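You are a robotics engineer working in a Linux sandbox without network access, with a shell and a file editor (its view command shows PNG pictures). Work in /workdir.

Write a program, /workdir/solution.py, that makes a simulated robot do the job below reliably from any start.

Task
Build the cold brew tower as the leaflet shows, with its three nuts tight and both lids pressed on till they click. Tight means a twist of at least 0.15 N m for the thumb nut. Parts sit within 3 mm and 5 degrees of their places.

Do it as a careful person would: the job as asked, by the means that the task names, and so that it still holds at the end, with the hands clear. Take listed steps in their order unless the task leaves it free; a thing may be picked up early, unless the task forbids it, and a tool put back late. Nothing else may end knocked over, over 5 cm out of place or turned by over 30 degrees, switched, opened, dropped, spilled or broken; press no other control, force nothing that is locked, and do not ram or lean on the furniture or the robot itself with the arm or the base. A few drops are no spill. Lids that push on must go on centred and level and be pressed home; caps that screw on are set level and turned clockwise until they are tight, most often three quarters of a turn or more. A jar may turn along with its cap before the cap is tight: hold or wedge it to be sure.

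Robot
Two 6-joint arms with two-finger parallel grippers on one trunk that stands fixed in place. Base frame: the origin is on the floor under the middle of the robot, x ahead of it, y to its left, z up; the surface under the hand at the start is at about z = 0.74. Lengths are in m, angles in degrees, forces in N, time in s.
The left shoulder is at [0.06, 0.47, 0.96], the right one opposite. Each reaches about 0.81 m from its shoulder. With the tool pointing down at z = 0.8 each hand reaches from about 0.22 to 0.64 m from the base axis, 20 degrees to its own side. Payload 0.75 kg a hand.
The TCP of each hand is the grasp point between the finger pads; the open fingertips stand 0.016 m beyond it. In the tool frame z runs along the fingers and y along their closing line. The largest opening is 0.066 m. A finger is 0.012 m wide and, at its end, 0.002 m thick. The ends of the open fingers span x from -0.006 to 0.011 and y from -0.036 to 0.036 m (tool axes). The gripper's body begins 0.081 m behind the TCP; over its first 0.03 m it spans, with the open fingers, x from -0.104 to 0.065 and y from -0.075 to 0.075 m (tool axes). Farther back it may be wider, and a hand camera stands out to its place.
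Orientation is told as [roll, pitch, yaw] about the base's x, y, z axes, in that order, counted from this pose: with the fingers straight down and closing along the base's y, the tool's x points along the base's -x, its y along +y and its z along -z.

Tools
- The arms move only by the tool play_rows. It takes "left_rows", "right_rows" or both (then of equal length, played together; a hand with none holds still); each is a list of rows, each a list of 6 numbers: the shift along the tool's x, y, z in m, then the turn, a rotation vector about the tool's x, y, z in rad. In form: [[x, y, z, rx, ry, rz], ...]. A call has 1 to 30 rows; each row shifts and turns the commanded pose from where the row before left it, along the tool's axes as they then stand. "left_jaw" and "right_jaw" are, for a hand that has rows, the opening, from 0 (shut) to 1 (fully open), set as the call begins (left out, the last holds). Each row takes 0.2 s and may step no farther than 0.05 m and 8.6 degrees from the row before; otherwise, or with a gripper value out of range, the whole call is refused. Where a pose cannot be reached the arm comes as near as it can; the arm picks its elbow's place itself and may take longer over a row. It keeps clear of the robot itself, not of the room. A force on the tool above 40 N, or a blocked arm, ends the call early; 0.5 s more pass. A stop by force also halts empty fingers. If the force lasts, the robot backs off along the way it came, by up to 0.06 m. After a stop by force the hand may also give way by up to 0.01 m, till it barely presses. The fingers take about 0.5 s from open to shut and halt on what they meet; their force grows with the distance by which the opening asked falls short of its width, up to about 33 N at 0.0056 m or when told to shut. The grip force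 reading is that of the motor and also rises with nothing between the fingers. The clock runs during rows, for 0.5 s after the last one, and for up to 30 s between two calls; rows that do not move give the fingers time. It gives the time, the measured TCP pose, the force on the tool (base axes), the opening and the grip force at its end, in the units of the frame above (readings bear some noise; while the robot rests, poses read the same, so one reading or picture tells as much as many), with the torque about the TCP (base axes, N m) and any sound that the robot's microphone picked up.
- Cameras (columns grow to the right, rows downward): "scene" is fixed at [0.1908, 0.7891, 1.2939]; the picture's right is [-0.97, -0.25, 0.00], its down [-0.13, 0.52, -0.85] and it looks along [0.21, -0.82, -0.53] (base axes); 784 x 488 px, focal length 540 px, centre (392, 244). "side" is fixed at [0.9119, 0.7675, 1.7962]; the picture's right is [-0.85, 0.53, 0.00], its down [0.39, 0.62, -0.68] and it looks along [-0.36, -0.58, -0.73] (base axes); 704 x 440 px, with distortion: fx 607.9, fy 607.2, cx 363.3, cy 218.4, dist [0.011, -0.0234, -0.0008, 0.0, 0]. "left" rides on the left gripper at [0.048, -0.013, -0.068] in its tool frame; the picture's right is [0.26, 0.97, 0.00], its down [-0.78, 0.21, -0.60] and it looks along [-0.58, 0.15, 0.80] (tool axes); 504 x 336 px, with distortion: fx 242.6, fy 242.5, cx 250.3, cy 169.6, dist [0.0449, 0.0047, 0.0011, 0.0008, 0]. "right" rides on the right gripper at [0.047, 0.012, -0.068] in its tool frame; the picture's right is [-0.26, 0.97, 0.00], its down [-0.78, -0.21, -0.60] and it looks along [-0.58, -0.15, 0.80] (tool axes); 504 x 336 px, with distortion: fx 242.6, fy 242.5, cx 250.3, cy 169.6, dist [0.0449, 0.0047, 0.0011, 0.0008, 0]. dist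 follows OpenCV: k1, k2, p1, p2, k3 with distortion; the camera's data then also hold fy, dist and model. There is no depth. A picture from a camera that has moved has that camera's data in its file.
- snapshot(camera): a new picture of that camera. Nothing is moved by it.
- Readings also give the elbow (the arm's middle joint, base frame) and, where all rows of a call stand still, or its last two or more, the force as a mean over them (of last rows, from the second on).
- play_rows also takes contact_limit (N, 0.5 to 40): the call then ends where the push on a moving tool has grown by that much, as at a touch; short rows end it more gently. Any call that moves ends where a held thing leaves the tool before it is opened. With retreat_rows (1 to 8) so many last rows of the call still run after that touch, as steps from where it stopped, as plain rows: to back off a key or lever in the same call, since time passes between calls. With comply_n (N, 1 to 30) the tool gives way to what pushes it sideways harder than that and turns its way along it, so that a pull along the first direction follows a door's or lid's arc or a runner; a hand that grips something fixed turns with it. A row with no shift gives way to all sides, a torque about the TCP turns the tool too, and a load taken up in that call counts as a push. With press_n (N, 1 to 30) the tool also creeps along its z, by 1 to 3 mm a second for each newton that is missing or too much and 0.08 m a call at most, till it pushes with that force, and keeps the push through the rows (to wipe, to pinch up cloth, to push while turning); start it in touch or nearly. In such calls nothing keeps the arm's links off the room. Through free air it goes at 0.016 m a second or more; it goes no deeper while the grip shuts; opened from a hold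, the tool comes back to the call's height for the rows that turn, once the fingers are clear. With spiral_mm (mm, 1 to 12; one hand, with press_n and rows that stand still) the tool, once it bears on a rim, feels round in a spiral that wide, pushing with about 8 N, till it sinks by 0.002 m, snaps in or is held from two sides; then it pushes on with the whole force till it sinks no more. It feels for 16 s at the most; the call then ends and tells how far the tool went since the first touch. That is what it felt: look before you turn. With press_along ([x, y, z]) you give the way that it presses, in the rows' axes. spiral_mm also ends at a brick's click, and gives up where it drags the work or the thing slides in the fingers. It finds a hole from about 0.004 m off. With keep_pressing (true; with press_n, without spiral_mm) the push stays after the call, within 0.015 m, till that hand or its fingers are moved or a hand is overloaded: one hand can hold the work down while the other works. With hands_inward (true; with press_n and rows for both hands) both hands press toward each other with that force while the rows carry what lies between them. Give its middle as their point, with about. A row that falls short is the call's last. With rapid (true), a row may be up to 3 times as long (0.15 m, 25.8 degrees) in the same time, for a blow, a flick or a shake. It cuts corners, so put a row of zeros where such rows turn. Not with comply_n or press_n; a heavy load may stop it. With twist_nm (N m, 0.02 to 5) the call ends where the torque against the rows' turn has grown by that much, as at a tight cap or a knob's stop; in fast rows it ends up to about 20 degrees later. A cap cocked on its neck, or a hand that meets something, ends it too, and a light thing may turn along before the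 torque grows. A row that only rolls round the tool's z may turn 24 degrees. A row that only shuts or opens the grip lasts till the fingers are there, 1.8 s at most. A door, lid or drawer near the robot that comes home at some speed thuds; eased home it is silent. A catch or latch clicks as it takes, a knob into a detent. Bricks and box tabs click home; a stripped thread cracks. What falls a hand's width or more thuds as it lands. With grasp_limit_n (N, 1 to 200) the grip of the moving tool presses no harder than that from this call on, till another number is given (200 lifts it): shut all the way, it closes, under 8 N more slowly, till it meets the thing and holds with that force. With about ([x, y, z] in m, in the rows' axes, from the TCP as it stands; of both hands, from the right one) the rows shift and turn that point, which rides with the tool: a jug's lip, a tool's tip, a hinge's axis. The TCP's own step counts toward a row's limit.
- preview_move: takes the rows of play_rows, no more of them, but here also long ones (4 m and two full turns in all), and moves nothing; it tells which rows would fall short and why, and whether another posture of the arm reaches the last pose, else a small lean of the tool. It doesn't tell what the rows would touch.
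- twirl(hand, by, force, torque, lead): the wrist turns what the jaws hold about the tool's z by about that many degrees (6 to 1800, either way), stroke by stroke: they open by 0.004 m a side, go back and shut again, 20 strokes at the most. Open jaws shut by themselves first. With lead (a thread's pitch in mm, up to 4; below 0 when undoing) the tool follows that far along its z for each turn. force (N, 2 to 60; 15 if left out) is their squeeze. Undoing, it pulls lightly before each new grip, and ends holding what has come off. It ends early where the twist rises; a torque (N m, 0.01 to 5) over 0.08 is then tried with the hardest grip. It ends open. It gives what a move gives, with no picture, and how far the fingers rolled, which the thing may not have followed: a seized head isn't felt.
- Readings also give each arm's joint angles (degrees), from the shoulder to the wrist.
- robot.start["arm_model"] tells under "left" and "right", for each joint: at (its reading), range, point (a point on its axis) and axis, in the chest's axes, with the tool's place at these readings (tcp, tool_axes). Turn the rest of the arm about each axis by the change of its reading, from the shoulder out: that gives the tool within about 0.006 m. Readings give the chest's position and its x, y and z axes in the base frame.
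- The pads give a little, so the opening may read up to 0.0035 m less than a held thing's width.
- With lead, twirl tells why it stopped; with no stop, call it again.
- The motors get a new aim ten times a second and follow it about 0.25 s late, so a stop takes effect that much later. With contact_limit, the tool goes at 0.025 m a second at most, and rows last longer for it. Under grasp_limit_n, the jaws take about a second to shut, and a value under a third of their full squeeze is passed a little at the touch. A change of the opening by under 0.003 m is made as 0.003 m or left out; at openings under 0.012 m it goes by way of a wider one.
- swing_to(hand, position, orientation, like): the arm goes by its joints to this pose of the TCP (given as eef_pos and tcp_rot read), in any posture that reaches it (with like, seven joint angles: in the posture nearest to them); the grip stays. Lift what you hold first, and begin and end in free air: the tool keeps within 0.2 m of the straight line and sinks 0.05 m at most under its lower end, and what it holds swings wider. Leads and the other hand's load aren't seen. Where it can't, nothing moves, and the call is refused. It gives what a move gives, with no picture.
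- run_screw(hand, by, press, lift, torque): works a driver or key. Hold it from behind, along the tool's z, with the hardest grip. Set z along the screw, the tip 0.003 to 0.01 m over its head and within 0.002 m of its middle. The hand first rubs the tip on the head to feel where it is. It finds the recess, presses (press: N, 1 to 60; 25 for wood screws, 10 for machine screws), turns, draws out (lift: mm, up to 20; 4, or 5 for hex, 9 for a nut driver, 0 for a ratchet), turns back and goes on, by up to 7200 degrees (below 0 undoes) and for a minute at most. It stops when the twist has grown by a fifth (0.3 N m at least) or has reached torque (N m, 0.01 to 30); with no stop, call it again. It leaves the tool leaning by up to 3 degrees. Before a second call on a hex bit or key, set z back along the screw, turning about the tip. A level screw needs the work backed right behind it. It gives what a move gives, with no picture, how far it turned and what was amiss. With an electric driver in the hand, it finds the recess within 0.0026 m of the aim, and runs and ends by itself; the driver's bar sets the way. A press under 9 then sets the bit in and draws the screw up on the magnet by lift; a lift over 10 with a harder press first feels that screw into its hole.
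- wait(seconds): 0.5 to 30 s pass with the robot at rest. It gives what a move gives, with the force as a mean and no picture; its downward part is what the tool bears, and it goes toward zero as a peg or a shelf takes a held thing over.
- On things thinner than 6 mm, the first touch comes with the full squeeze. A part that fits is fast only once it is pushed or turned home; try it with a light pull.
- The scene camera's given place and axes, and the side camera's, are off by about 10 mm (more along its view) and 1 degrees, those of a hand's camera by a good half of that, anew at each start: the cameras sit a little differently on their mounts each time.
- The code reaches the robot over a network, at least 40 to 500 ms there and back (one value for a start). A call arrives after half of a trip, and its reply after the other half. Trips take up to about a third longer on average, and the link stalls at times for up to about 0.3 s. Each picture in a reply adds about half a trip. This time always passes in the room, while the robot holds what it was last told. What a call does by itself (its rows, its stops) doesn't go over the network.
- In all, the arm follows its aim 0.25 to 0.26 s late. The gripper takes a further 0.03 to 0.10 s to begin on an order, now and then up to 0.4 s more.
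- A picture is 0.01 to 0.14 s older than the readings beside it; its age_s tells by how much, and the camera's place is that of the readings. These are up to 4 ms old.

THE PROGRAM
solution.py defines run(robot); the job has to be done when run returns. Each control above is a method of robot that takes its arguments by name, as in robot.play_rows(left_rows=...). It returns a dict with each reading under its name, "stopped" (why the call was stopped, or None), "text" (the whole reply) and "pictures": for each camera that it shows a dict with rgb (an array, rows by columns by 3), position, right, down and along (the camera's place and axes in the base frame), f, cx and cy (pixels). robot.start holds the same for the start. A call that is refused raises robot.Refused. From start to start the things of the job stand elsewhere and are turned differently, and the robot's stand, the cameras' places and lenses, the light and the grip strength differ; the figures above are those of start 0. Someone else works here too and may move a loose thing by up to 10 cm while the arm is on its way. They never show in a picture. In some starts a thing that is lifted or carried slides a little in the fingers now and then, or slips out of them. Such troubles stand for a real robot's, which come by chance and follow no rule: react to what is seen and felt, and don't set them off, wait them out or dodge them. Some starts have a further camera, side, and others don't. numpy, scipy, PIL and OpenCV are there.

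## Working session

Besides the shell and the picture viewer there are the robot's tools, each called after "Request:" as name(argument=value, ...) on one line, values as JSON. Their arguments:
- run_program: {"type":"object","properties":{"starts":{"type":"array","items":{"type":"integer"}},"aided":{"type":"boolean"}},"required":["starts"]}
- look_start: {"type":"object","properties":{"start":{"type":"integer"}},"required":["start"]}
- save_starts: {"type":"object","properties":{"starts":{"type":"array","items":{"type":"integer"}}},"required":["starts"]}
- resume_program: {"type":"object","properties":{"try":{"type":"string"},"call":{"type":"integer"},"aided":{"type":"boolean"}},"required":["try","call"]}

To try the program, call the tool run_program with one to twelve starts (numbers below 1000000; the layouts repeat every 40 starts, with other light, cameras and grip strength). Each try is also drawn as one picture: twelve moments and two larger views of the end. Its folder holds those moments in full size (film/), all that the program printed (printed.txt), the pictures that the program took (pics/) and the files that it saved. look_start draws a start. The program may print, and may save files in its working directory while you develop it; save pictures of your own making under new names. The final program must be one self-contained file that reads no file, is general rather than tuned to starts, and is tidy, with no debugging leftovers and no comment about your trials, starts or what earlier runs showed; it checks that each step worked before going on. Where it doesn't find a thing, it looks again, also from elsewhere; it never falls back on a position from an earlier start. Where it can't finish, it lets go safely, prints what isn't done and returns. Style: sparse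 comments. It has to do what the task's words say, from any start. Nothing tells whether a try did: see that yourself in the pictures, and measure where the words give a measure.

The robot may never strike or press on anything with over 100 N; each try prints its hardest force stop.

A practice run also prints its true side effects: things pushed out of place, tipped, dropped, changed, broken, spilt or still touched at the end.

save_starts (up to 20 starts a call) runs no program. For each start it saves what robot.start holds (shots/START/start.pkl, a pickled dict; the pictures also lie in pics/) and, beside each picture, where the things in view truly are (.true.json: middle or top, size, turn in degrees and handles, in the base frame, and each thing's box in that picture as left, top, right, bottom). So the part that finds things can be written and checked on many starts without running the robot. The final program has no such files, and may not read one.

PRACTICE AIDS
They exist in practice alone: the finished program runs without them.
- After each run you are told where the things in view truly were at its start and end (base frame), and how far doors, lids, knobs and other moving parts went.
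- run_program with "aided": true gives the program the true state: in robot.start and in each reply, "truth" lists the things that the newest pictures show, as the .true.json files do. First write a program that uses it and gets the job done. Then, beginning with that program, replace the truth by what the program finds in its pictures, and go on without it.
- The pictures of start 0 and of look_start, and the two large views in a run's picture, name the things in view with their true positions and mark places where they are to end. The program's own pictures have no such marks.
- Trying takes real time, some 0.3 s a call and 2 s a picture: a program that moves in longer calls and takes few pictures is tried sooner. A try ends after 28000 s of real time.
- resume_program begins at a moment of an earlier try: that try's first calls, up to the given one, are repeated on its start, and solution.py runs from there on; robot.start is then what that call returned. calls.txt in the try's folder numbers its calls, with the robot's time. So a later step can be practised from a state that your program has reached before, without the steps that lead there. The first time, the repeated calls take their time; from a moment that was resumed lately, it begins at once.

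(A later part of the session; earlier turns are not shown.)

```bash
cd /workdir; sed -n 1,330p src/k_tower.py
```

```text
# ---------------------------------------------------------------- the tower

Step = collections.namedtuple("Step", "name mate place entry")


def step(name, mate, height, entry, where=(0, 0, 0)):
    """A part's foot ends at a height in its mate's frame; they first meet when it is higher by entry. Both in mm."""
    return Step(name, mate, where + height * MM * UP, entry * MM)


LEAFLET = [step("coaster", "base", 16.3, 4), step("beaker", "coaster", 9.3, 3.7), step("brown lid", "beaker", 52, 8),
           *(step("sleeve", "base", 20, 215, post) for post in POSTS), step("shelf", "base", 115, 120),
           step("cup", "shelf", -12.3, 20.3), step("filter", "cup", 23, 41),
           *(step("sleeve", "base", 123, 112, post) for post in POSTS), step("shelf", "base", 218, 17),
           *(step("nut", "base", 231.5, 3.5, post) for post in POSTS),
           step("tank", "shelf", -8, 16), step("pale lid", "tank", 64, 8), step("needle", "pale lid", -58.3, 74.5)]
IN_TOWER = np.array([2 * MM, 2 * MM, 2 * MM, 2 * DEG, 2 * DEG, DEG])
AS_BUILT = np.array([2 * MM, 2 * MM, MM, 0.15 * DEG, 0.15 * DEG, 1.5 * DEG])
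LOOSELY = np.array([MM, MM, 0.5 * MM, 0, 0, 0])
FINGERTIP = np.array([8.5, 0, 16]) * MM
ROD_TIP = turned([(0, 3, 190, 235)], [(2.3, 235)])
NUT_TRAVEL, OVER_NUT, PITCH, TIGHT = 5.5 * MM, 26 * MM, MM, 0.22
POST_GRIPS = grips(0, 70, 18, 34, 15, range(55, 86, 10)) + grips(0, 190, 18, 34, 15, (70, 80, 90), 0.7)


def touching(arm, tilt, tip):
    """The pose in the tool of a level face that the fingertips touch."""
    return seat_in(arm, Grip(), tilt, tip)


class Builder(Hands):
    """The leaflet's steps."""

    def mate(self, step):
        return [part for part in self.built if part.name == step.mate][-1]

    def target(self, step):
        return self.mate(step).pose @ frame(None, step.place)

    def whole(self):
        base = self.built[0]
        solid = [part.shape.at(carry(inverse(base.seat), part.place)) for part in self.built[1:] if not part.shape.glass]
        return Thing("tower", base.seat, sum(solid, base.shape), self.built)

    def entrance(self, step):
        """A stand-in for what a part meets as it goes in."""
        mate = self.mate(step)
        if step.mate != "base" or step.name == "coaster":
            return Thing(mate.name, mate.seat, covers=[mate])
        tips = [ROD_TIP.at(post) for post in POSTS if step.name == "shelf" or norm((post - step.place)[:2]) < MM]
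        return Thing("rods", mate.seat, sum(tips[1:], tips[0]), [mate])

    def refit_tower(self, views, scale=1):
        """Moves all that is built onto the first arm's views, and each view onto it; tells whether they show it."""
        for view in views:
            view.locate()
        whole, things = self.whole(), self.known()
        others = [view for view in views if view.arm is not views[0].arm]
        undo = remember([*self.built, *views])
        was = whole.seat  #D
        tower = Play(whole, AS_BUILT * [scale, scale, 1, 1, 1, scale], [whole, *self.built])
        plays = [tower, Play(whole, BETWEEN_ARMS, others), *(Play(whole, PER_VIEW, [view]) for view in views)]
        for play, own in zip(plays, ([view for view in views if view not in others], others, *([view] for view in views))):
            seek([play], [whole], own, things)
        found, sought = refine(plays, [whole], views, things)
        say('tower', round(share_of(found, sought), 2), (found / np.maximum(sought, 1))[0], sought[0], (whole.place - was[:3, 3]) * 1000, np.degrees(to_rotvec(whole.seat[:3, :3] @ was[:3, :3].T)), round(np.degrees(lean(whole.seat)), 2), 'arms', plays[1].used[:3] * 2.5); keep('tower', views, [whole], self)  #D
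        if found.sum() < 0.45 * sought.sum():
            undo()
        return found.sum() > 0.45 * sought.sum() - 15

    def confirm_tower(self, views):
        if not (self.refit_tower(views) or self.refit_tower(views, 3)):
            raise Trouble("the tower isn't where it was")

    def find_tower(self):
        base = self.built[0]
        if len(self.built) == 1:
            return self.inspect(base)
        views = []
        for arm in self.arms:
            self.park(arm.partner)
            views += self.watch(arm, base, 1, (45, 60))
        if not any([self.refit_tower(views, scale) for scale in (6, 2, 1)]):
            raise Trouble("the tower isn't where it was")

    def way_to_post(self, arm, grip, poses, post):
        """The mark and the tool's poses of the best way to hold a post while the base goes through some poses."""
        base, start, spaces, options = self.built[0], self.built[0].seat, [], []
        for base.seat in (poses[0], poses[-1]):
            spaces.append(self.space(arm, width=grip.opening, other=len(poses) == 1))
        base.seat = start
        for tilt, swing in itertools.product(grip.tilts, range(-80, 81, 10)):
            places = carry(poses, post[None])[:, 0]
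            tools = frame(turn(2, bearing(places[0] - SHOULDER[arm.hand]) + swing * DEG), places) @ inverse(seat_in(arm, grip, tilt))
            before = tools[0] @ frame(None, -0.04 * UP)
            path = trace(arm.hand, [before, *tools])
            if path is not None:
                ends = (way_down(space, tool, 0.0).mark for space, tool in zip([spaces[0], *spaces], [before, *tools[[0, -1]]]))
                options.append((min(comfort(path), *ends) - abs(swing) / 400, tools))
        return max(options, key=lambda option: option[0], default=(0, None))

    def hold_post(self, arm, grip, tool):
        base = self.built[0]
        tool = inverse(base.seat) @ tool
        arm.jaws(grip.opening)
        self.travel(arm, joints(arm.hand, base.seat @ tool @ frame(None, -0.04 * UP)))
        self.confirm_tower([arm.look()])
        arm.way_out = -0.05 * UP
        arm.line(base.seat @ tool, 0.05)
        arm.settle(base.seat @ tool, 1.2 * MM, 2)
        arm.jaws(0, grip.force)
        say('post', arm.hand, arm.width * 1000)  #D
        if abs(arm.width - grip.width) > 4 * MM:
            raise Trouble("the post wasn't caught")

    def leave_post(self, arm, grip):
        arm.jaws(grip.opening)
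        self.back_out(arm)

    def stand(self):
        """Slides the base to where both arms reach over it, with a rod towards each shoulder."""
        base = self.built[0]
        for _ in range(5):
            self.inspect(base)
            spots = [spot for spot in self.free_spots(0.088, self.built)
                     if self.room_at(np.linspace(base.place, spot, 12)[2:], self.built).min() > 0.08] + [base.place]
            spot = min(spots, key=lambda spot: np.abs(spot[:2] - [0.335, -0.02]).sum())
            yaw = wrap(bearing(base.seat[:, 0]), 120 * DEG)
            base.seat = frame(turn(2, yaw), base.place)
            say('stand', base.place * 1000, round(np.degrees(yaw), 1), 'to', spot * 1000)  #D
            if norm((spot - base.place)[:2]) < 0.012 and abs(yaw) < 8 * DEG:
                return
            self.slide(frame(None, [*spot[:2], base.place[2]]))
        raise Trouble("the base doesn't go where it is wanted")

    def slide(self, target):
        """Draws the base along by a rod in each hand, or with one hand if the other can't reach."""
        base, grip = self.built[0], grips(0, 58, 6, 26, 200, range(45, 76, 10))[0]
        poses = np.concatenate([[base.seat], blend(base.seat, target, 24)])
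        plans = {arm: self.way_to_post(arm, grip, poses, post) for arm, post in zip(self.arms, POSTS[1:])}
        say('slide', [round(p[0], 2) for p in plans.values()])  #D
        plans = {arm: tools for arm, (mark, tools) in plans.items() if mark > 0.25}
        if not plans:
            raise Trouble("the base is out of reach")
        for arm, tools in plans.items():
            self.hold_post(arm, grip, base.seat @ inverse(poses[0]) @ tools[0])
        next(iter(plans)).send(*(arm.orders(trace(arm.hand, tools[1:], arm.q)) for arm, tools in plans.items()))
        base.seat = target
        for arm in plans:
            self.leave_post(arm, grip)

    def vantage(self, arm, step, shun):
        """Two postures from which the other arm best sees how this arm's load lies against the tower."""
        load, things = arm.load, self.known()
        near = abs(self.astray_by(load, step)[1] - step.entry) < 0.025
        parts, size = (load, self.entrance(step) if near else self.whole()), 5 + (load.name == "shelf")

        def gain(view):
            plays = [Play(load, np.repeat([3 * MM, 3 * DEG], 3)), Play(load, BETWEEN_ARMS, [view])]
            slopes = np.vstack([edge_points(part, view, things)[3] @ np.hstack([play.effect(part, view) for play in plays])
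                                for part in parts])
            both = 0.2 * slopes.T @ slopes + np.diag(np.repeat([0, 1], 6))
            return (both[:6, :6] - both[:6, 6:] @ np.linalg.solve(both[6:, 6:], both[6:, :6]))[:size, :size]

        arm.partner.open_wide()
        return self.viewpoints(arm.partner, load.place - 0.03 * UP * (not near), 2, (50, 65, 78, 90),
                               (0.15, 0.19, 0.24, 0.3), gain, shun)

    def gauge(self, arm, step, postures=()):
        """Measures the load against the tower, from other postures if need be; gives those that served."""
        shun = []
        for _ in range(3):
            postures = postures or self.vantage(arm, step, shun)
            others = self.views_from(arm.partner, postures)
            if self.relate(arm, step, arm.look(), others):
                return postures
            shun, postures = shun + postures, []
        raise Trouble(f"the {arm.load.name} and the tower can't be made out")

    def relate(self, arm, step, own, others):
        """Puts the tower where this arm's load would meet it, by views of both; tells whether they show them."""
        load, views, things = arm.load, [own, *others], self.known()
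        plays = self.regard(arm, own, others)
        whole, entrance, undo = self.whole(), self.entrance(step), remember(self.built)
        was, foot = whole.seat, load.seat  #D
        tower, local = Play(whole, AS_BUILT * [1.3, 1.3, 2, 1, 1, 1], [whole, entrance, *self.built]), Play(entrance, LOOSELY)
        seek([tower], [whole], others or views, things)
        for play in plays[2:]:
            seek([play], [load, whole], play.members, things, [0.6])
        seek([local], [entrance], views, things, [0.7])
        found, sought = refine([*plays, tower, local], [load, entrance, whole], views, things, [1, 1, 0.3])
        say('gauge', *(f'{f.sum():.0f}/{s.sum():.0f}' for f, s in zip(found, sought)), (found[2] / np.maximum(sought[2], 1)), 'tower', (whole.place - was[:3, 3]) * 1000, np.degrees(to_rotvec(whole.seat[:3, :3] @ was[:3, :3].T)), 'local', local.used[:3], 'foot', (inverse(foot) @ load.seat)[:3, 3] * 1000); keep('gauge', views, [load, self.mate(step)], self)  #D
        if not plays or share_of(found[2], sought[2]) < 0.4:
            undo()
            return False
        miss = entrance.place - self.mate(step).place
        for part in self.built:
            part.seat = shifted(part.seat, miss)
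        return True

    def astray_by(self, part, step):
        """How far a part is beside and above its place, and how much it leans."""
        off = inverse(self.target(step)) @ part.pose
        return norm(off[:2, 3]), off[2, 3], lean(off)

    def snapped(self):
        return any("snap" in arm.heard for arm in self.arms)

    def bring(self, arm, step):
        """Holds the load just over where it enters its mate."""
        load = arm.load
        for _ in range(3):
            way = self.way_in(arm, self.target(step))
            say('bring', round(way.mark, 2), None if way.path is None else np.degrees(way.path[[0, -1]]).round().tolist())  #D
            if way.mark < 0.08:
                break
            self.travel(arm, way.path[0])
            arm.ahead, planned = list(forward(arm.hand, way.path)), way.mark
            if self.astray_by(load, step)[1] > step.entry + 0.035:
                self.gauge(arm, step)
            else:
                self.regard(arm, arm.look())
            way = self.way_in(arm, self.target(step), way.tool)
            if way.mark > max(0.05, min(0.5 * planned, 0.25)):
                arm.line(shifted(way.tool, max(self.astray_by(load, step)[1], step.entry + 0.012) * UP))
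                arm.line(shifted(way.tool, (step.entry + 0.012) * UP))
                return
        raise Awkward(f"no way to bring the {load.name} in")

    def insert(self, arm, step):
        """Feels the held part into its mate; whenever it stands on the rim, it is measured afresh and aimed a little aside."""
        load, watcher, postures = arm.load, arm.partner, []
        depth, inside = max(step.entry - 0.007, -1.5 * MM), max(step.entry - 4 * MM, step.entry / 2)
        self.bring(arm, step)
        for attempt in range(16):
            postures = self.gauge(arm, step, postures if attempt % 3 else [])
            way = self.way_in(arm, self.target(step), arm.pose)
            say('off', (load.place - self.target(step)[:3, 3]) * 1000, round(np.degrees(apart(arm.pose, way.tool)[1]), 1), round(way.mark, 2))  #D
            if way.mark < 0.02 or apart(arm.pose, way.tool)[1] > 8 * DEG:
                self.get_clear(arm)
                self.bring(arm, step)
                postures = []
                continue
            tool = shifted(way.tool, np.clip(0.25 * (attempt - 2), 0, 1.2) * MM * heading(2.4 * attempt))
            if apart(arm.pose, tool)[1] > 2 * DEG:
                arm.line(shifted(tool, (step.entry + 0.008) * UP), 0.04)
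            arm.settle(shifted(tool, (step.entry + 0.004) * UP), 0.5 * MM, 6, load.seat[:3, 3])
            was = load.place - self.target(step)[:3, 3]  #D
            arm.line(shifted(tool, depth * UP), 0.025)
            say('probed', was * 1000, (load.place - self.target(step)[:3, 3] - step.entry * UP) * 1000, arm.force)  #D
            if self.astray_by(load, step)[1] < inside + 2 * MM:
                self.gauge(arm, step, sorted(postures, key=lambda q: np.abs(q - watcher.q).max()))
            beside, above, slant = self.astray_by(load, step)
            say('in?', np.array([beside * 1000, (above - step.entry) * 1000, np.degrees(slant)]))  #D
            if beside < 4 * MM and above + min(load.shape.radius, 0.055) * max(slant - DEG, 0) < inside or self.snapped():
                return
            arm.line(shifted(tool, (step.entry + 0.01) * UP), 0.04)
        raise Awkward(f"the {step.name} doesn't go in")

    def lower(self, arm, step):
        """Lowers the load in stages, and eases it where it sticks."""
        load = arm.load
        for _ in range(4):
            goal = aligned(arm.pose, load, self.target(step))
            for height in spaced(max(self.astray_by(load, step)[1], -MM), -1.5 * MM, 0.04)[1:]:
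                arm.line(shifted(goal, height * UP), 0.04)
                say('lower', round(height * 1000), (load.place - self.target(step)[:3, 3] - height * UP) * 1000, arm.force)  #D
                if self.astray_by(load, step)[1] > height + 7 * MM:
                    break
            if self.astray_by(load, step)[1] < 6 * MM or self.snapped():
                return
            arm.line(shifted(arm.pose, 3 * MM * UP), 0.025)
            self.gauge(arm, step)
        raise Trouble(f"the {step.name} sticks on its way down")

    def hangs(self, part, step, views):
        """Looks for a part all along its way in; tells whether it is there."""
        guesses = []
        for height in spaced(0.006, step.entry + 0.006, 0.009):
            part.seat = shifted(self.target(step), height * UP)
            guesses.append((likeness(part, views, self.things, IN_TOWER * [1, 1, 2, 1.5, 1.5, 1]), part.seat))
        score, seat = max(guesses, key=lambda guess: guess[0])
        part.seat = seat if score > 0.7 else self.target(step)
        say('hangs', round(score, 2), (seat[:3, 3] - self.target(step)[:3, 3]) * 1000, np.degrees(lean(seat)))  #D
        return score > 0.7

    def sits(self, arm, part, step, play=3 * MM):
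        """Looks whether a part that was let go is in its place."""
        slants, views = (20, 40, 55) if part.name == "filter" else (45, 60, 75), []
        part.seat, part.astray = self.target(step), False
        for watcher, count in ((arm.partner, 1), (arm, 1), (arm, 2)):
            views += self.watch(watcher, part, count, slants)
            if watcher is arm:
                self.confirm_tower(views)
                part.seat = self.target(step)
                score = likeness(part, views, self.things, IN_TOWER)
                beside, above, slant = self.astray_by(part, step)
                off = inverse(self.target(step)) @ part.pose; say('CHECK', part.name, round(score, 2), off[:3, 3] * 1000, np.degrees(off[:2, 2])); keep('check', views, [part, self.mate(step)], self)  #D
                if score > 0.55 and beside < (3.3 if step.name == "coaster" else 4.5) * MM and above < play and slant < 3 * DEG:
                    shift = (part.place - self.target(step)[:3, 3]) * [1, 1, 0]
                    part.seat = shifted(self.target(step), shift * min(1, 1.5 * MM / (beside + 1e-9)))
                    return True
        if self.snapped():
            part.seat = self.target(step)
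            return True
        part.astray = score < 0.55 and not self.hangs(part, step, views)
        return False

    def placed(self, step):
        """The part of a step, if it already sits in its place."""
        for part in self.loose(step.name):
            if not part.holder and self.astray_by(part, step)[0] < 0.012 and self.sits(self.nearest_arm(part.place), part, step):
                return part

    def add(self, step):
        part = self.placed(step)
        if not part:
            arm = self.fetch(step.name, self.target(step))
            part = arm.load
            self.insert(arm, step)
            self.lower(arm, step)
            self.let_go(arm, self.start_thread(arm, part) if step.name == "nut" else ())
            if not self.sits(arm, part, step):
                raise Trouble(f"the {part.name} isn't in its place")
        self.built.append(part)

    def pushes(self, step):
        """The ways to push the coaster home between two rods: mark, arm, direction from the base, first and last pose."""
```

```bash
cd /workdir; sed -n 331,600p src/k_tower.py; cat dev/harness.py dev/full.py
```

```text
        base = self.built[0]
        for arm, tilt, gap in itertools.product(self.arms, np.radians([45, 52]), np.radians([60, 180, 300])):
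            seat = touching(arm, tilt, np.array([-2, 0, 16]) * MM) @ frame(None, [0.025, 0, -0.014])
            end = frame(turn(2, gap + np.pi), step.place) @ inverse(seat)
            start, space = shifted(end, 0.063 * heading(gap)), self.space(arm, self.loose("coaster"), width=0.016, other=False)
            mark = min(way_down(space, base.pose @ end, 0).mark, way_down(space, base.pose @ start, 0.07).mark)
            yield mark, arm, heading(gap), start, end

    def push(self, arm, start, end):
        base = self.built[0]
        self.park(arm.partner)
        arm.jaws(0.016)
        self.travel(arm, joints(arm.hand, shifted(base.pose @ start, 0.05 * UP)))
        self.confirm_tower([arm.look()])
        arm.line(base.pose @ start)
        arm.settle(base.pose @ start, 0.8 * MM, 3)
        arm.way_out = (inverse(end) @ start)[:3, 3]
        arm.line(base.pose @ end, 0.025)
        self.back_out(arm)
        arm.line(shifted(arm.pose, 0.05 * UP))

    def lay_coaster(self, step):
        """The open hand doesn't pass between the rods, so the coaster is set on the plate and pushed into its recess."""
        if not any(part.holder or self.in_tower(part.place) for part in self.loose("coaster")):
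            self.stand()
        for part in self.loose("coaster"):
            if part.astray:
                self.search(part)
        coaster = next((part for part in self.loose("coaster") if not part.holder and self.in_tower(part.place)), None)
        if not coaster:
            side = max(self.pushes(step), key=lambda push: push[0] + 0.3 * (push[1] is self.right))[2]
            beside = Step("coaster", "base", 0.048 * side + 0.02 * UP, 0)
            arm = self.fetch("coaster", self.target(beside))
            coaster = arm.load
            self.bring(arm, beside)
            self.gauge(arm, beside)
            tool = aligned(arm.pose, coaster, self.target(beside))
            arm.settle(shifted(tool, 0.005 * UP), MM, 3, PAD)
            arm.line(tool, 0.025)
            self.let_go(arm)
        off = carry(inverse(self.target(step)), coaster.place)
        _, arm, _, start, end = max(self.pushes(step), key=lambda push: (
            round(push[2] @ off, 6), push[0] + 0.3 * (push[1] is self.right and push[0] > 0.25)))
        self.push(arm, start, end)
        if not self.sits(arm, coaster, step):
            raise Trouble("the coaster isn't in its place")
        self.built.append(coaster)

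    def press(self, step):
        """Presses a lid home with the fingertips, harder and harder till it snaps."""
        lid, ways = self.built[-1], []
        top = frame(None, lid.shape.height * UP)
        for arm, tilt in itertools.product(self.arms, np.radians([0, 9, 11, 13, 20, 30, 45, 60])):
            space = self.space(arm, [lid], width=0.022, other=False)
            way = best_way(space, lid.pose @ top, touching(arm, tilt, FINGERTIP), self.rise_over((lid.pose @ top)[:3, 3]))
            ways.append((min(way.mark, 0.5) + 0.5 * np.cos(tilt) + 0.05 * way.mark, way, arm))
        _, way, arm = max(ways, key=lambda entry: entry[0])
        say('press', arm.hand, round(way.mark, 2), round(np.degrees(np.arccos(-way.tool[2, 2]))))  #D
        if way.mark < 0.05:
            raise Trouble(f"no way to press the {lid.name}")
        tool = inverse(lid.pose) @ way.tool
        self.park(arm.partner)
        arm.jaws(0.022)
        self.travel(arm, way.path[0])
        self.confirm_tower([arm.look()])
        tool = lid.pose @ tool
        arm.line(shifted(tool, (arm.pose[2, 3] - tool[2, 3]) * UP))
        arm.line(shifted(tool, 0.008 * UP))
        arm.settle(shifted(tool, 0.005 * UP), 0.8 * MM, 4)
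        for force in range(3, 37, 3):
            arm.bear(shifted(tool, -MM * UP), FINGERTIP + arm.fingers, force)
            say('force', force, (carry(arm.pose, FINGERTIP) - carry(tool, FINGERTIP)) * 1000, arm.force, arm.heard)  #D
            if self.snapped() or norm(arm.force) > 34:
                break
        arm.line(shifted(tool, 0.01 * UP), 0.03)
        self.get_clear(arm)

    def close(self, step):
        self.add(step)
        try:
            if not self.snapped():
                self.press(step)
        finally:
            lid = self.built.pop()
        if not self.snapped():
            raise Trouble(f"the {lid.name} doesn't snap on")
        self.built.append(lid)

    def swing_round(self, arm, tool, axis, way, space, most):
        """The joints' path as far as the tool can go round an upright axis, one way or the other."""
        path, back = [joints(arm.hand, tool, arm.q if arm.load else None)], shifted(tool, -axis)
        while path[0] is not None and 5 * len(path) <= most:
            q = joints(arm.hand, shifted(frame(turn(2, way * 5 * DEG * len(path))) @ back, axis), path[-1])
            if q is None or comfort(q[None]) < 0.4 or len(path) % 3 == 0 and space.clearance(q) < 0.008:
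                break
            path.append(q)
        return path

    def start_thread(self, arm, nut):
        """Turns a nut that was just set on; gives the way back."""
        space = self.space(arm, self.built, load=False)
        tool = shifted(aligned(arm.pose, nut, frame(None, nut.place)), -1.5 * MM * UP)
        path = self.swing_round(arm, tool, nut.place, -1, space, 45)
        say('start thread', 5 * len(path) - 5)  #D
        arm.follow(path, 0.12)
        return path[::-1]

    def stroke_for(self, arm, nut):
        """The worth of an arm's best stroke on a nut, and its tool's poses, as seen from the nut."""
        options, space = [(0, None)], self.space(arm, self.built, width=0.04, other=False)
        for tilt in np.radians([0, 4, 8, 12, 16, 22, 30, 40]):
            tool = frame(turn(2, bearing(nut.place - SHOULDER[arm.hand]))) @ inverse(seat_in(arm, GRIPS["nut"][0], tilt))
            back, on = (5 * len(self.swing_round(arm, shifted(tool, nut.place), nut.place, way, space, 105)) - 10 for way in (1, -1))
            angles = np.radians(np.arange(back, -on - 1, -5))
            stroke = frame(turn(2, angles), np.outer(angles - back * DEG, UP) * PITCH / (2 * np.pi)) @ tool
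            if min(back, on) >= 0 and len(stroke) >= 8 and way_down(space, shifted(stroke[len(stroke) // 2], nut.place), OVER_NUT).mark > 0.15:
                options.append(((back + on) / (1 + 2 * tilt), stroke))
        return max(options, key=lambda option: option[0])

    def plan_screwing(self, nut):
        """The arm that turns a nut and its stroke, and the grip and pose with which the other holds another post."""
        base, plans = self.built[0], []
        posts = [post for post in POSTS if norm((carry(base.seat, post) - nut.place)[:2]) > 0.02]
        for arm in self.arms:
            worth, stroke = self.stroke_for(arm, nut)
            arm.ahead = list(shifted(stroke[::4], nut.place)) if worth else []
            for grip, post in itertools.product(POST_GRIPS, posts) if worth else ():
                mark, tools = self.way_to_post(arm.partner, grip, base.seat[None], post)
                if mark > 0.12:
                    plans.append((worth * min(0.3 + mark, 1) * grip.worth, arm, stroke, grip, tools[0]))
                    say('  hold', arm.hand, round(worth), 5 * len(stroke), round(grip.height, 2), round(mark, 2)) if not REC else 0  #D
            arm.ahead = []
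        if not plans:
            raise Trouble("no way to turn the nut and hold the tower")
        return max(plans, key=lambda plan: plan[0])[1:]

    def twist(self, arm, nut, stroke):
        """One stroke with the hardest grip; tells whether it was ended by the nut's resistance."""
        arm.settle(shifted(stroke[0], nut.place), 1.2 * MM, 1, PAD)
        arm.jaws(0)
        if abs(arm.width - GRIPS["nut"][0].width) > 4 * MM:
            raise Trouble("the nut wasn't caught")
        stopped = False
        try:
            arm.follow(trace(arm.hand, shifted(stroke, nut.place - 0.5 * MM * UP), arm.q), rest=0, twist_nm=TIGHT)
        except Halted as halt:
            stopped = "torque" in str(halt)
            if "force" in str(halt) and not stopped:
                raise
        say('turn', round(np.degrees(apart(arm.pose, stroke[0])[1])), 'of', 5 * len(stroke) - 5, stopped, 'h', round((nut.place[2] - self.built[0].place[2]) * 1000, 1), 'tz', round(-arm.torque @ arm.pose[:3, 2], 3), round(arm.width * 1000, 1), arm.force, arm.heard)  #D
        arm.jaws(0.04)
        return stopped

    def keep_track(self, nut, view, slack):
        """Measures a nut on its rod; the tower is taken to have moved only as far as the slack doesn't explain."""
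        was = nut.seat
        if fit(nut, [view], self.things, np.repeat([2 * MM, 0], 3))[0] < 0.4:
            nut.seat = was
            raise Trouble("the nut can't be made out")
        aside = (nut.place - was[:3, 3]) * [1, 1, 0]
        say('nut seen', aside * 1000)  #D
        nut.seat = shifted(nut.seat, -aside)
        for part in self.built:
            part.seat = shifted(part.seat, aside * max(0, 1 - slack / (norm(aside) + 1e-9)))

    def screw(self, step):
        """Turns a nut down in strokes, while the other hand holds a post, till it resists twice running."""
        nut, stops = self.built[-1], 0
        for arm in self.arms:
            self.park(arm)
        arm, stroke, grip, hold = self.plan_screwing(nut)
        helper, middle = arm.partner, len(stroke) // 2

        def swing_to(index):
            here = np.argmin([apart(arm.pose, pose)[1] for pose in stroke])
            arm.follow(trace(arm.hand, shifted(stroke[spaced(here, index, 1).round().astype(int)], nut.place), arm.q))

        say('screw', arm.hand, round(np.degrees(np.arccos(-stroke[0][2, 2]))), 5 * len(stroke), 'hold', grip.height)  #D
        self.hold_post(helper, grip, hold)
        arm.jaws(0.04)
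        self.travel(arm, joints(arm.hand, shifted(stroke[middle], nut.place + OVER_NUT * UP)))
        self.keep_track(nut, arm.look(), 0.0)
        arm.line(shifted(stroke[middle], nut.place), 0.04)
        for _ in range(2 + 9 * 72 // len(stroke)):
            swing_to(0)
            self.keep_track(nut, arm.look(), 2 * MM)
            stops = (stops + 1) * self.twist(arm, nut, stroke)
            if stops == 2:
                break
        swing_to(middle)
        self.get_clear(arm)
        self.leave_post(helper, grip)
        self.find_tower()
        if not self.sits(arm, nut, step._replace(place=step.place - NUT_TRAVEL * UP), 2 * MM) or stops < 2:
            raise Trouble("the nut doesn't get tight")

    def recover(self, keep=False):
        """Frees the hands, and empties them unless they may keep what they hold."""
        self.unseen = []
        for arm in self.arms:
            if not arm.load and arm.width < 0.03:
                arm.jaws(arm.width + 0.016)
            self.get_clear(arm)
        for arm in self.arms:
            if not arm.load:
                self.park(arm)
        for arm in self.arms:
            if arm.load and not keep:
                self.set_down(arm, [arm.load.home] * (arm.load.home is not None) + self.places_for(arm.load))

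    def persist(self, action, *arguments):
        """Does something, and after a mishap sets things right and does it again."""
        trouble = None
        for attempt in range(8):
            try:
                if attempt:
                    self.recover(attempt % 3 and not isinstance(trouble, Awkward))
                    if self.built:
                        self.find_tower()
                return action(*arguments)
            except Exception as error:
                say('TROUBLE', repr(error) if isinstance(error, Trouble) else _tb.format_exc())  #D
                trouble = error
        raise Trouble(trouble)

    def carry_out(self, step):
        for arm in self.arms:
            arm.heard = ""
        self.persist({"coaster": self.lay_coaster, "brown lid": self.close, "pale lid": self.close}.get(step.name, self.add), step)
        if step.name == "nut":
            self.persist(self.screw, step)

    def finish(self):
        for _ in range(3):
            try:
                self.recover()
                for arm in self.arms:
                    self.park(arm)
                return
            except Exception as error:
                print(f"While clearing the hands: {error}")


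def run(robot):
    builder, steps = Builder(robot), list(LEAFLET)
    try:
        builder.wake()
        builder.persist(builder.calibrate)
        builder.persist(builder.prepare)
        while steps:
            checkpoint(builder, str(len(LEAFLET) - len(steps))); say('=====', steps[0].name)  #D
            builder.carry_out(steps[0])
            steps.pop(0)
        print("The tower is built.")
    except Exception as error:
        print(f"Stopped: {error}. Not done: {', '.join(step.name for step in steps)}.")
    builder.finish()


# ================================================================ DEV HARNESS (not in the final program)
import sys as _sys, types as _types, pickle as _pickle, time as _time, traceback as _tb, os as _os
np.set_printoptions(precision=2, suppress=True, linewidth=200)
_mod = _sys.modules.setdefault('sol', _types.ModuleType('sol'))
def _register():
    for _k, _v in list(globals().items()):
        if isinstance(_v, type) and _v.__module__ in (globals().get('__name__'), 'builtins', 'sol') and _k[0] != '_' and _v.__name__ == _k:
            try: _v.__module__ = 'sol'; setattr(_mod, _k, _v)
            except TypeError: pass
class Rec:
    def __init__(s, robot):
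        s.r = robot; s.start = robot.start; s.Refused = getattr(robot, 'Refused', Exception); s.n = 0; s.log = []; s.t = robot.start.get('time', 0); s.truth = robot.start.get('truth')
    def __getattr__(s, name):
        if name.startswith('__'): raise AttributeError(name)
        f = getattr(s.r, name)
        def call(**kw):
            s.n += 1
            try: o = f(**kw)
            except Exception as e:
                say('REFUSED', name, repr(e)[:300]); raise
            s.t = o.get('time', s.t)
            if 'truth' in o: s.truth = o['truth']
            s.log.append((s.n, name, kw, {k: v for k, v in o.items() if k not in ('pictures', 'text')}))
            odd = {k: v for k, v in o.items() if v is not None and name != 'snapshot' and k not in ('text', 'time', 'pictures', 'truth', 'taken', 'taken ', 'chest position', 'chest axes', 'stops so far', 'truth') and not k.startswith(('left_', 'right_')) and 'joints allow' not in k}
            if odd: say('ODD', name, str(odd)[:260])
            return o
        return call
    def __reduce__(s): return (type(None), ())
MAX_TROUBLE, MAX_REAL, T0 = 6, 9000, _time.time()
REC = None; LINES = []; KEEP = []
def say(*a):
    LINES.append(f"[{REC.n if REC else 0} {REC.t if REC else 0:.0f} {_time.time() - T0:.0f}] " + ' '.join(str(x) for x in a))
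    if REC and a and a[0] == 'TROUBLE' and sum(' TROUBLE ' in l for l in LINES) > MAX_TROUBLE or REC and _time.time() - T0 > MAX_REAL and a[0] != 'real' and not str(a[0]).startswith('Traceback'): raise KeyboardInterrupt('dev cap')
    if not REC: print(LINES[-1])
    elif len(LINES) % 10 == 0: open('say.txt', 'w').write('\n'.join(LINES) + '\n')
def save(name, obj):
    _register(); _pickle.dump(obj, open(name + '.pkl', 'wb'))
def harnessed(fn):
    def run(robot):
        global REC
        REC = Rec(robot); t = _time.time()
        try: fn(REC)
        except BaseException: say(_tb.format_exc()); print(_tb.format_exc()[-300:])
        finally:
            say('real', round(_time.time() - t), 'cpu', round(_time.process_time()))
            open('say.txt', 'w').write('\n'.join(LINES) + '\n'); save('calls', REC.log); save('keep', KEEP); print(LINES[-1])
    return run
def keep(tag, views, things, b):
    if not things or not views: return
    KEEP.append((len(LINES), tag, [(v.arm.hand, _png(v), v.pose, v.tools, v.widths) for v in views],
                 [(t.name, t.seat, t.holder and t.holder.hand, t.shape if t.name == 'tower' else None) for t in things],
                 [(t.name, t.seat, t.holder and t.holder.hand) for t in b.things if t not in things], REC and REC.truth))
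def restore(robot, path, n=0):
    _register()
    b = _pickle.load(open(path, 'rb')); robot.n = getattr(b, 'call_no', n)
    for a in b.arms: a.robot = robot; a.__dict__.setdefault('way_out', None)
    for t in b.things: t.shape = SHAPES[t.name]
    return b
def checkpoint(b, name):
    b.call_no = REC.n; say('CHECKPOINT', name); save('cp_' + name, b)
    open('say.txt', 'w').write('\n'.join(LINES) + '\n')
def dump_stock(b, views, spots):
    for v in views: v.__dict__.pop('tones', None)
    if b.built: save(f'stock{REC.n}', (b, views, spots, REC.truth))
def start_no(): return int(_os.getcwd().split('start')[-1])
def _png(v):
    if not hasattr(v, 'png'): v.png = cv2.imencode('.jpg', v.rgb, [cv2.IMWRITE_JPEG_QUALITY, 97, cv2.IMWRITE_JPEG_SAMPLING_FACTOR, cv2.IMWRITE_JPEG_SAMPLING_FACTOR_444])[1]
    return v.png
run = harnessed(run)
```

```bash
cd /workdir; cat dev/fake0.py dev/fake1.py dev/fake2.py dev/lib.py dev/r1.py dev/r2.py dev/lg.sh; grep -l "'wait'\|\"wait\"\|\.wait(" dev/*.py | head; df -h /workdir | tail -1; du -sh runs
```

```text
from lib import *
import os
os.chdir('/tmp')
class Fake:
    Refused=Exception
    def __init__(s,n):
        s.start=pickle.load(open(f'/workdir/shots/{n}/start.pkl','rb'));s.t=0
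        s.q={h:np.radians(np.delete(s.start[h+'_joint angles'],2))*SENSE[h] for h in SHOULDER};s.w={h:.066 for h in SHOULDER}
    def reply(s):
        o={'stopped':None,'time':s.t}
        for h,q in s.q.items():
            q=q+lag(h,q)[0];T=forward(h,q)
            o.update({h+'_joint angles':np.insert(np.degrees(q)*SENSE[h],2,0),h+'_eef_pos':T[:3,3],h+'_tcp_rot':Rotation.from_matrix(T[:3,:3]@DOWN.T).as_euler('xyz',degrees=True),h+'_grip_width':s.w[h],h+'_wrist_force':[0,0,0]})
        return o
    def swing_to(s,hand,position,orientation,like):
        s.q[hand]=joints(hand,from_reading(position,orientation),np.radians(np.delete(like,2))*SENSE[hand]);s.t+=2;return s.reply()
    def play_rows(s,**kw):
        for h in SHOULDER:
            rows=kw.get(h+'_rows')
            if rows is None: continue
            assert 1<=len(rows)<=30
            T=forward(h,s.q[h])
            for r in np.array(rows):
                assert norm(r[:3])<=.05 and norm(r[3:])<=8.6*DEG
                T=twisted(T,r);s.q[h]=joints(h,T,s.q[h]);assert s.q[h] is not None
            s.t+=.2*len(rows)+.6
        return s.reply()
    def snapshot(s,camera): return {'pictures':s.start['pictures']}
if __name__=='__main__':
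    sol.calibrate=lambda a,v,l:l;sol.save=lambda *a:0
    exec(open('/workdir/dev/'+sys.argv[1]).read(),sol.__dict__);sol.SETTLE=False
    sol.run(Fake(int(sys.argv[2])))
from fake0 import *
class Fake1(Fake):
    turns=0
    def play_rows(s,**kw):
        for h in SHOULDER:
            if h+'_jaw' in kw:
                s.w[h]=kw[h+'_jaw']*.066 or s.next
        o=super().play_rows(**kw)
        if 'twist_nm' in kw:
            s.turns+=1
            if s.turns>3: o['stopped']='stopped: the torque grew'
        return o
    def reply(s):
        o=super().reply();o['heard']=s.snap
        for h in SHOULDER: o[h+'_wrist_torque']=[0,0,.07]
        return o
    snap=''
def fake(s):
    f=Fake1(s);f.next=.006;R=sol.REC=sol.Rec(f);b=sol.restore(R,f'/workdir/dev/b{s}.pkl')
    for t in b.things: t.astray=False
    for a in b.arms: f.q[a.hand]=a.reading-lag(a.hand,a.reading)[0]
    f.snapshot=lambda camera:{'pictures':{camera:dict(f.start['pictures'][camera],position=[9,9,9])}}
    sol.fit=lambda *a,**k:(.8,200);sol.likeness=lambda *a,**k:1.;sol.keep=lambda *a:0;sol.save=lambda *a:0
    l0=sol.lag;sol.lag=lambda h,q:(l0(h,q)[0],0*l0(h,q)[1])
    t0=sol.Hands.take;h0=sol.Builder.hold_post;p0=sol.Builder.press;c0=sol.Builder.carry_out
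    def take(self,arm,thing,grip,*a): f.next=grip.width;return t0(self,arm,thing,grip,*a)
    def hold(self,arm,grip,*a): f.next=grip.width;h0(self,arm,grip,*a);f.next=.024 if grip.width>.01 else .006;f.turns=0
    def press(self,*a): f.snap='snap';p0(self,*a);f.snap=''
    sol.Hands.take=take;sol.Builder.hold_post=hold;sol.Builder.press=press
    def say(*a):
        if a[0] in SHOW: print(f'[{R.n} {f.t:.0f} {time.process_time():.0f}]',*a,flush=True)
    sol.say=say
    return b
SHOW=('plan','slide','stand','press','TROUBLE','screw','relay','start thread','set down','turn')
if __name__=='__main__':
    b=fake(int(sys.argv[1]))
    for st in LEAFLET: b.carry_out(st)
    b.finish()
from fake1 import *
b=fake(int(sys.argv[1]));n=int(sys.argv[2]);b.stand()
for st in LEAFLET[:n]:
    t=[t for t in b.things if t.name==st.name and t not in b.built][0];t.seat=b.target(st);b.built.append(t)
for st in LEAFLET[n:]: b.carry_out(st)
b.finish()
import glob,sys,types,pickle,json,time
_m=sys.modules.setdefault('sol',types.ModuleType('sol'))
for _f in sorted(glob.glob('/workdir/src/*.py'))+['/workdir/dev/harness.py']: exec(compile(open(_f).read(),_f,'exec'),_m.__dict__)
globals().update({k:v for k,v in _m.__dict__.items() if not k.startswith('__')})
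sol=_m;_m._register()
sys.path.insert(0,'/workdir/dev')
from mont import mont,gam
def rundir(n): return glob.glob(f'/workdir/runs/{int(n):03d}_*')[0]
def ld(n,name): return pickle.load(open(f'{rundir(n)}/{name}.pkl','rb'))
def upright(v,g=.7): return gam(np.ascontiguousarray(v.rgb[::-1,::-1,::-1]),g)
def ld(n,name,s=None): return pickle.load(open(glob.glob(f'/workdir/runs/{int(n):03d}_start{"*" if s is None else s}')[0]+f'/{name}.pkl','rb'))
def overlay(v,things,around=None,size=320,zoom=None,others=None,g=1):
    c=around if around is not None else things[0];T=c.seen_in(v);px=v.project(carry(T,c.shape.skin));px=np.clip(px,0,[503,335]);lo,hi=px.min(0),px.max(0)
    S=max(hi-lo)*1.15+10 if zoom is None else zoom;k=size/S;o=(lo+hi)/2-S/2
    im=cv2.warpAffine(np.clip(v.tones,0,255).astype(np.uint8)[...,::-1],np.array([[k,0,-o[0]*k],[0,k,-o[1]*k]]),(size,size),flags=cv2.INTER_CUBIC)
    for t,col in zip(things,itertools.cycle([(0,255,0),(255,0,255),(0,255,255)])):
        P,_=outline(t,v,others or things)
        for p in (v.project(carry(t.seen_in(v),P))-o)*k: cv2.circle(im,(int(p[0]*8),int(p[1]*8)),6,col,-1,cv2.LINE_AA,3)
    return np.ascontiguousarray(im[::-1,::-1])
def steps_from(path, indices):
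    def go(robot):
        b = restore(robot, path)
        for a in b.arms: a.read(robot.start)
        try:
            for i in indices:
                checkpoint(b, str(i)); say('=====', LEAFLET[i].name)
                b.carry_out(LEAFLET[i])
            checkpoint(b, 'end')
        except Exception as e: say('STOPPED', repr(e))
        b.finish()
    return harnessed(go)
run = steps_from('/workdir/runs/021_start4/cp_13.pkl', [13])
#!/bin/sh
# lg.sh RUN START from to [width]
sed 's/np.float64//g; s/array//g' /workdir/runs/0$1_start$2/say.txt | awk -v a=$3 -v b=$4 '/^\[/{n=substr($1,2)+0} {if (n>=a && n<=b) print}' | sed -E 's/^\[([0-9]+) [0-9]+ [0-9]+\]/\1/; s/  +/ /g' | cut -c1-${5:-150}
/dev/vda        252G  4.9G   77G   6% /
3.3G	runs
```

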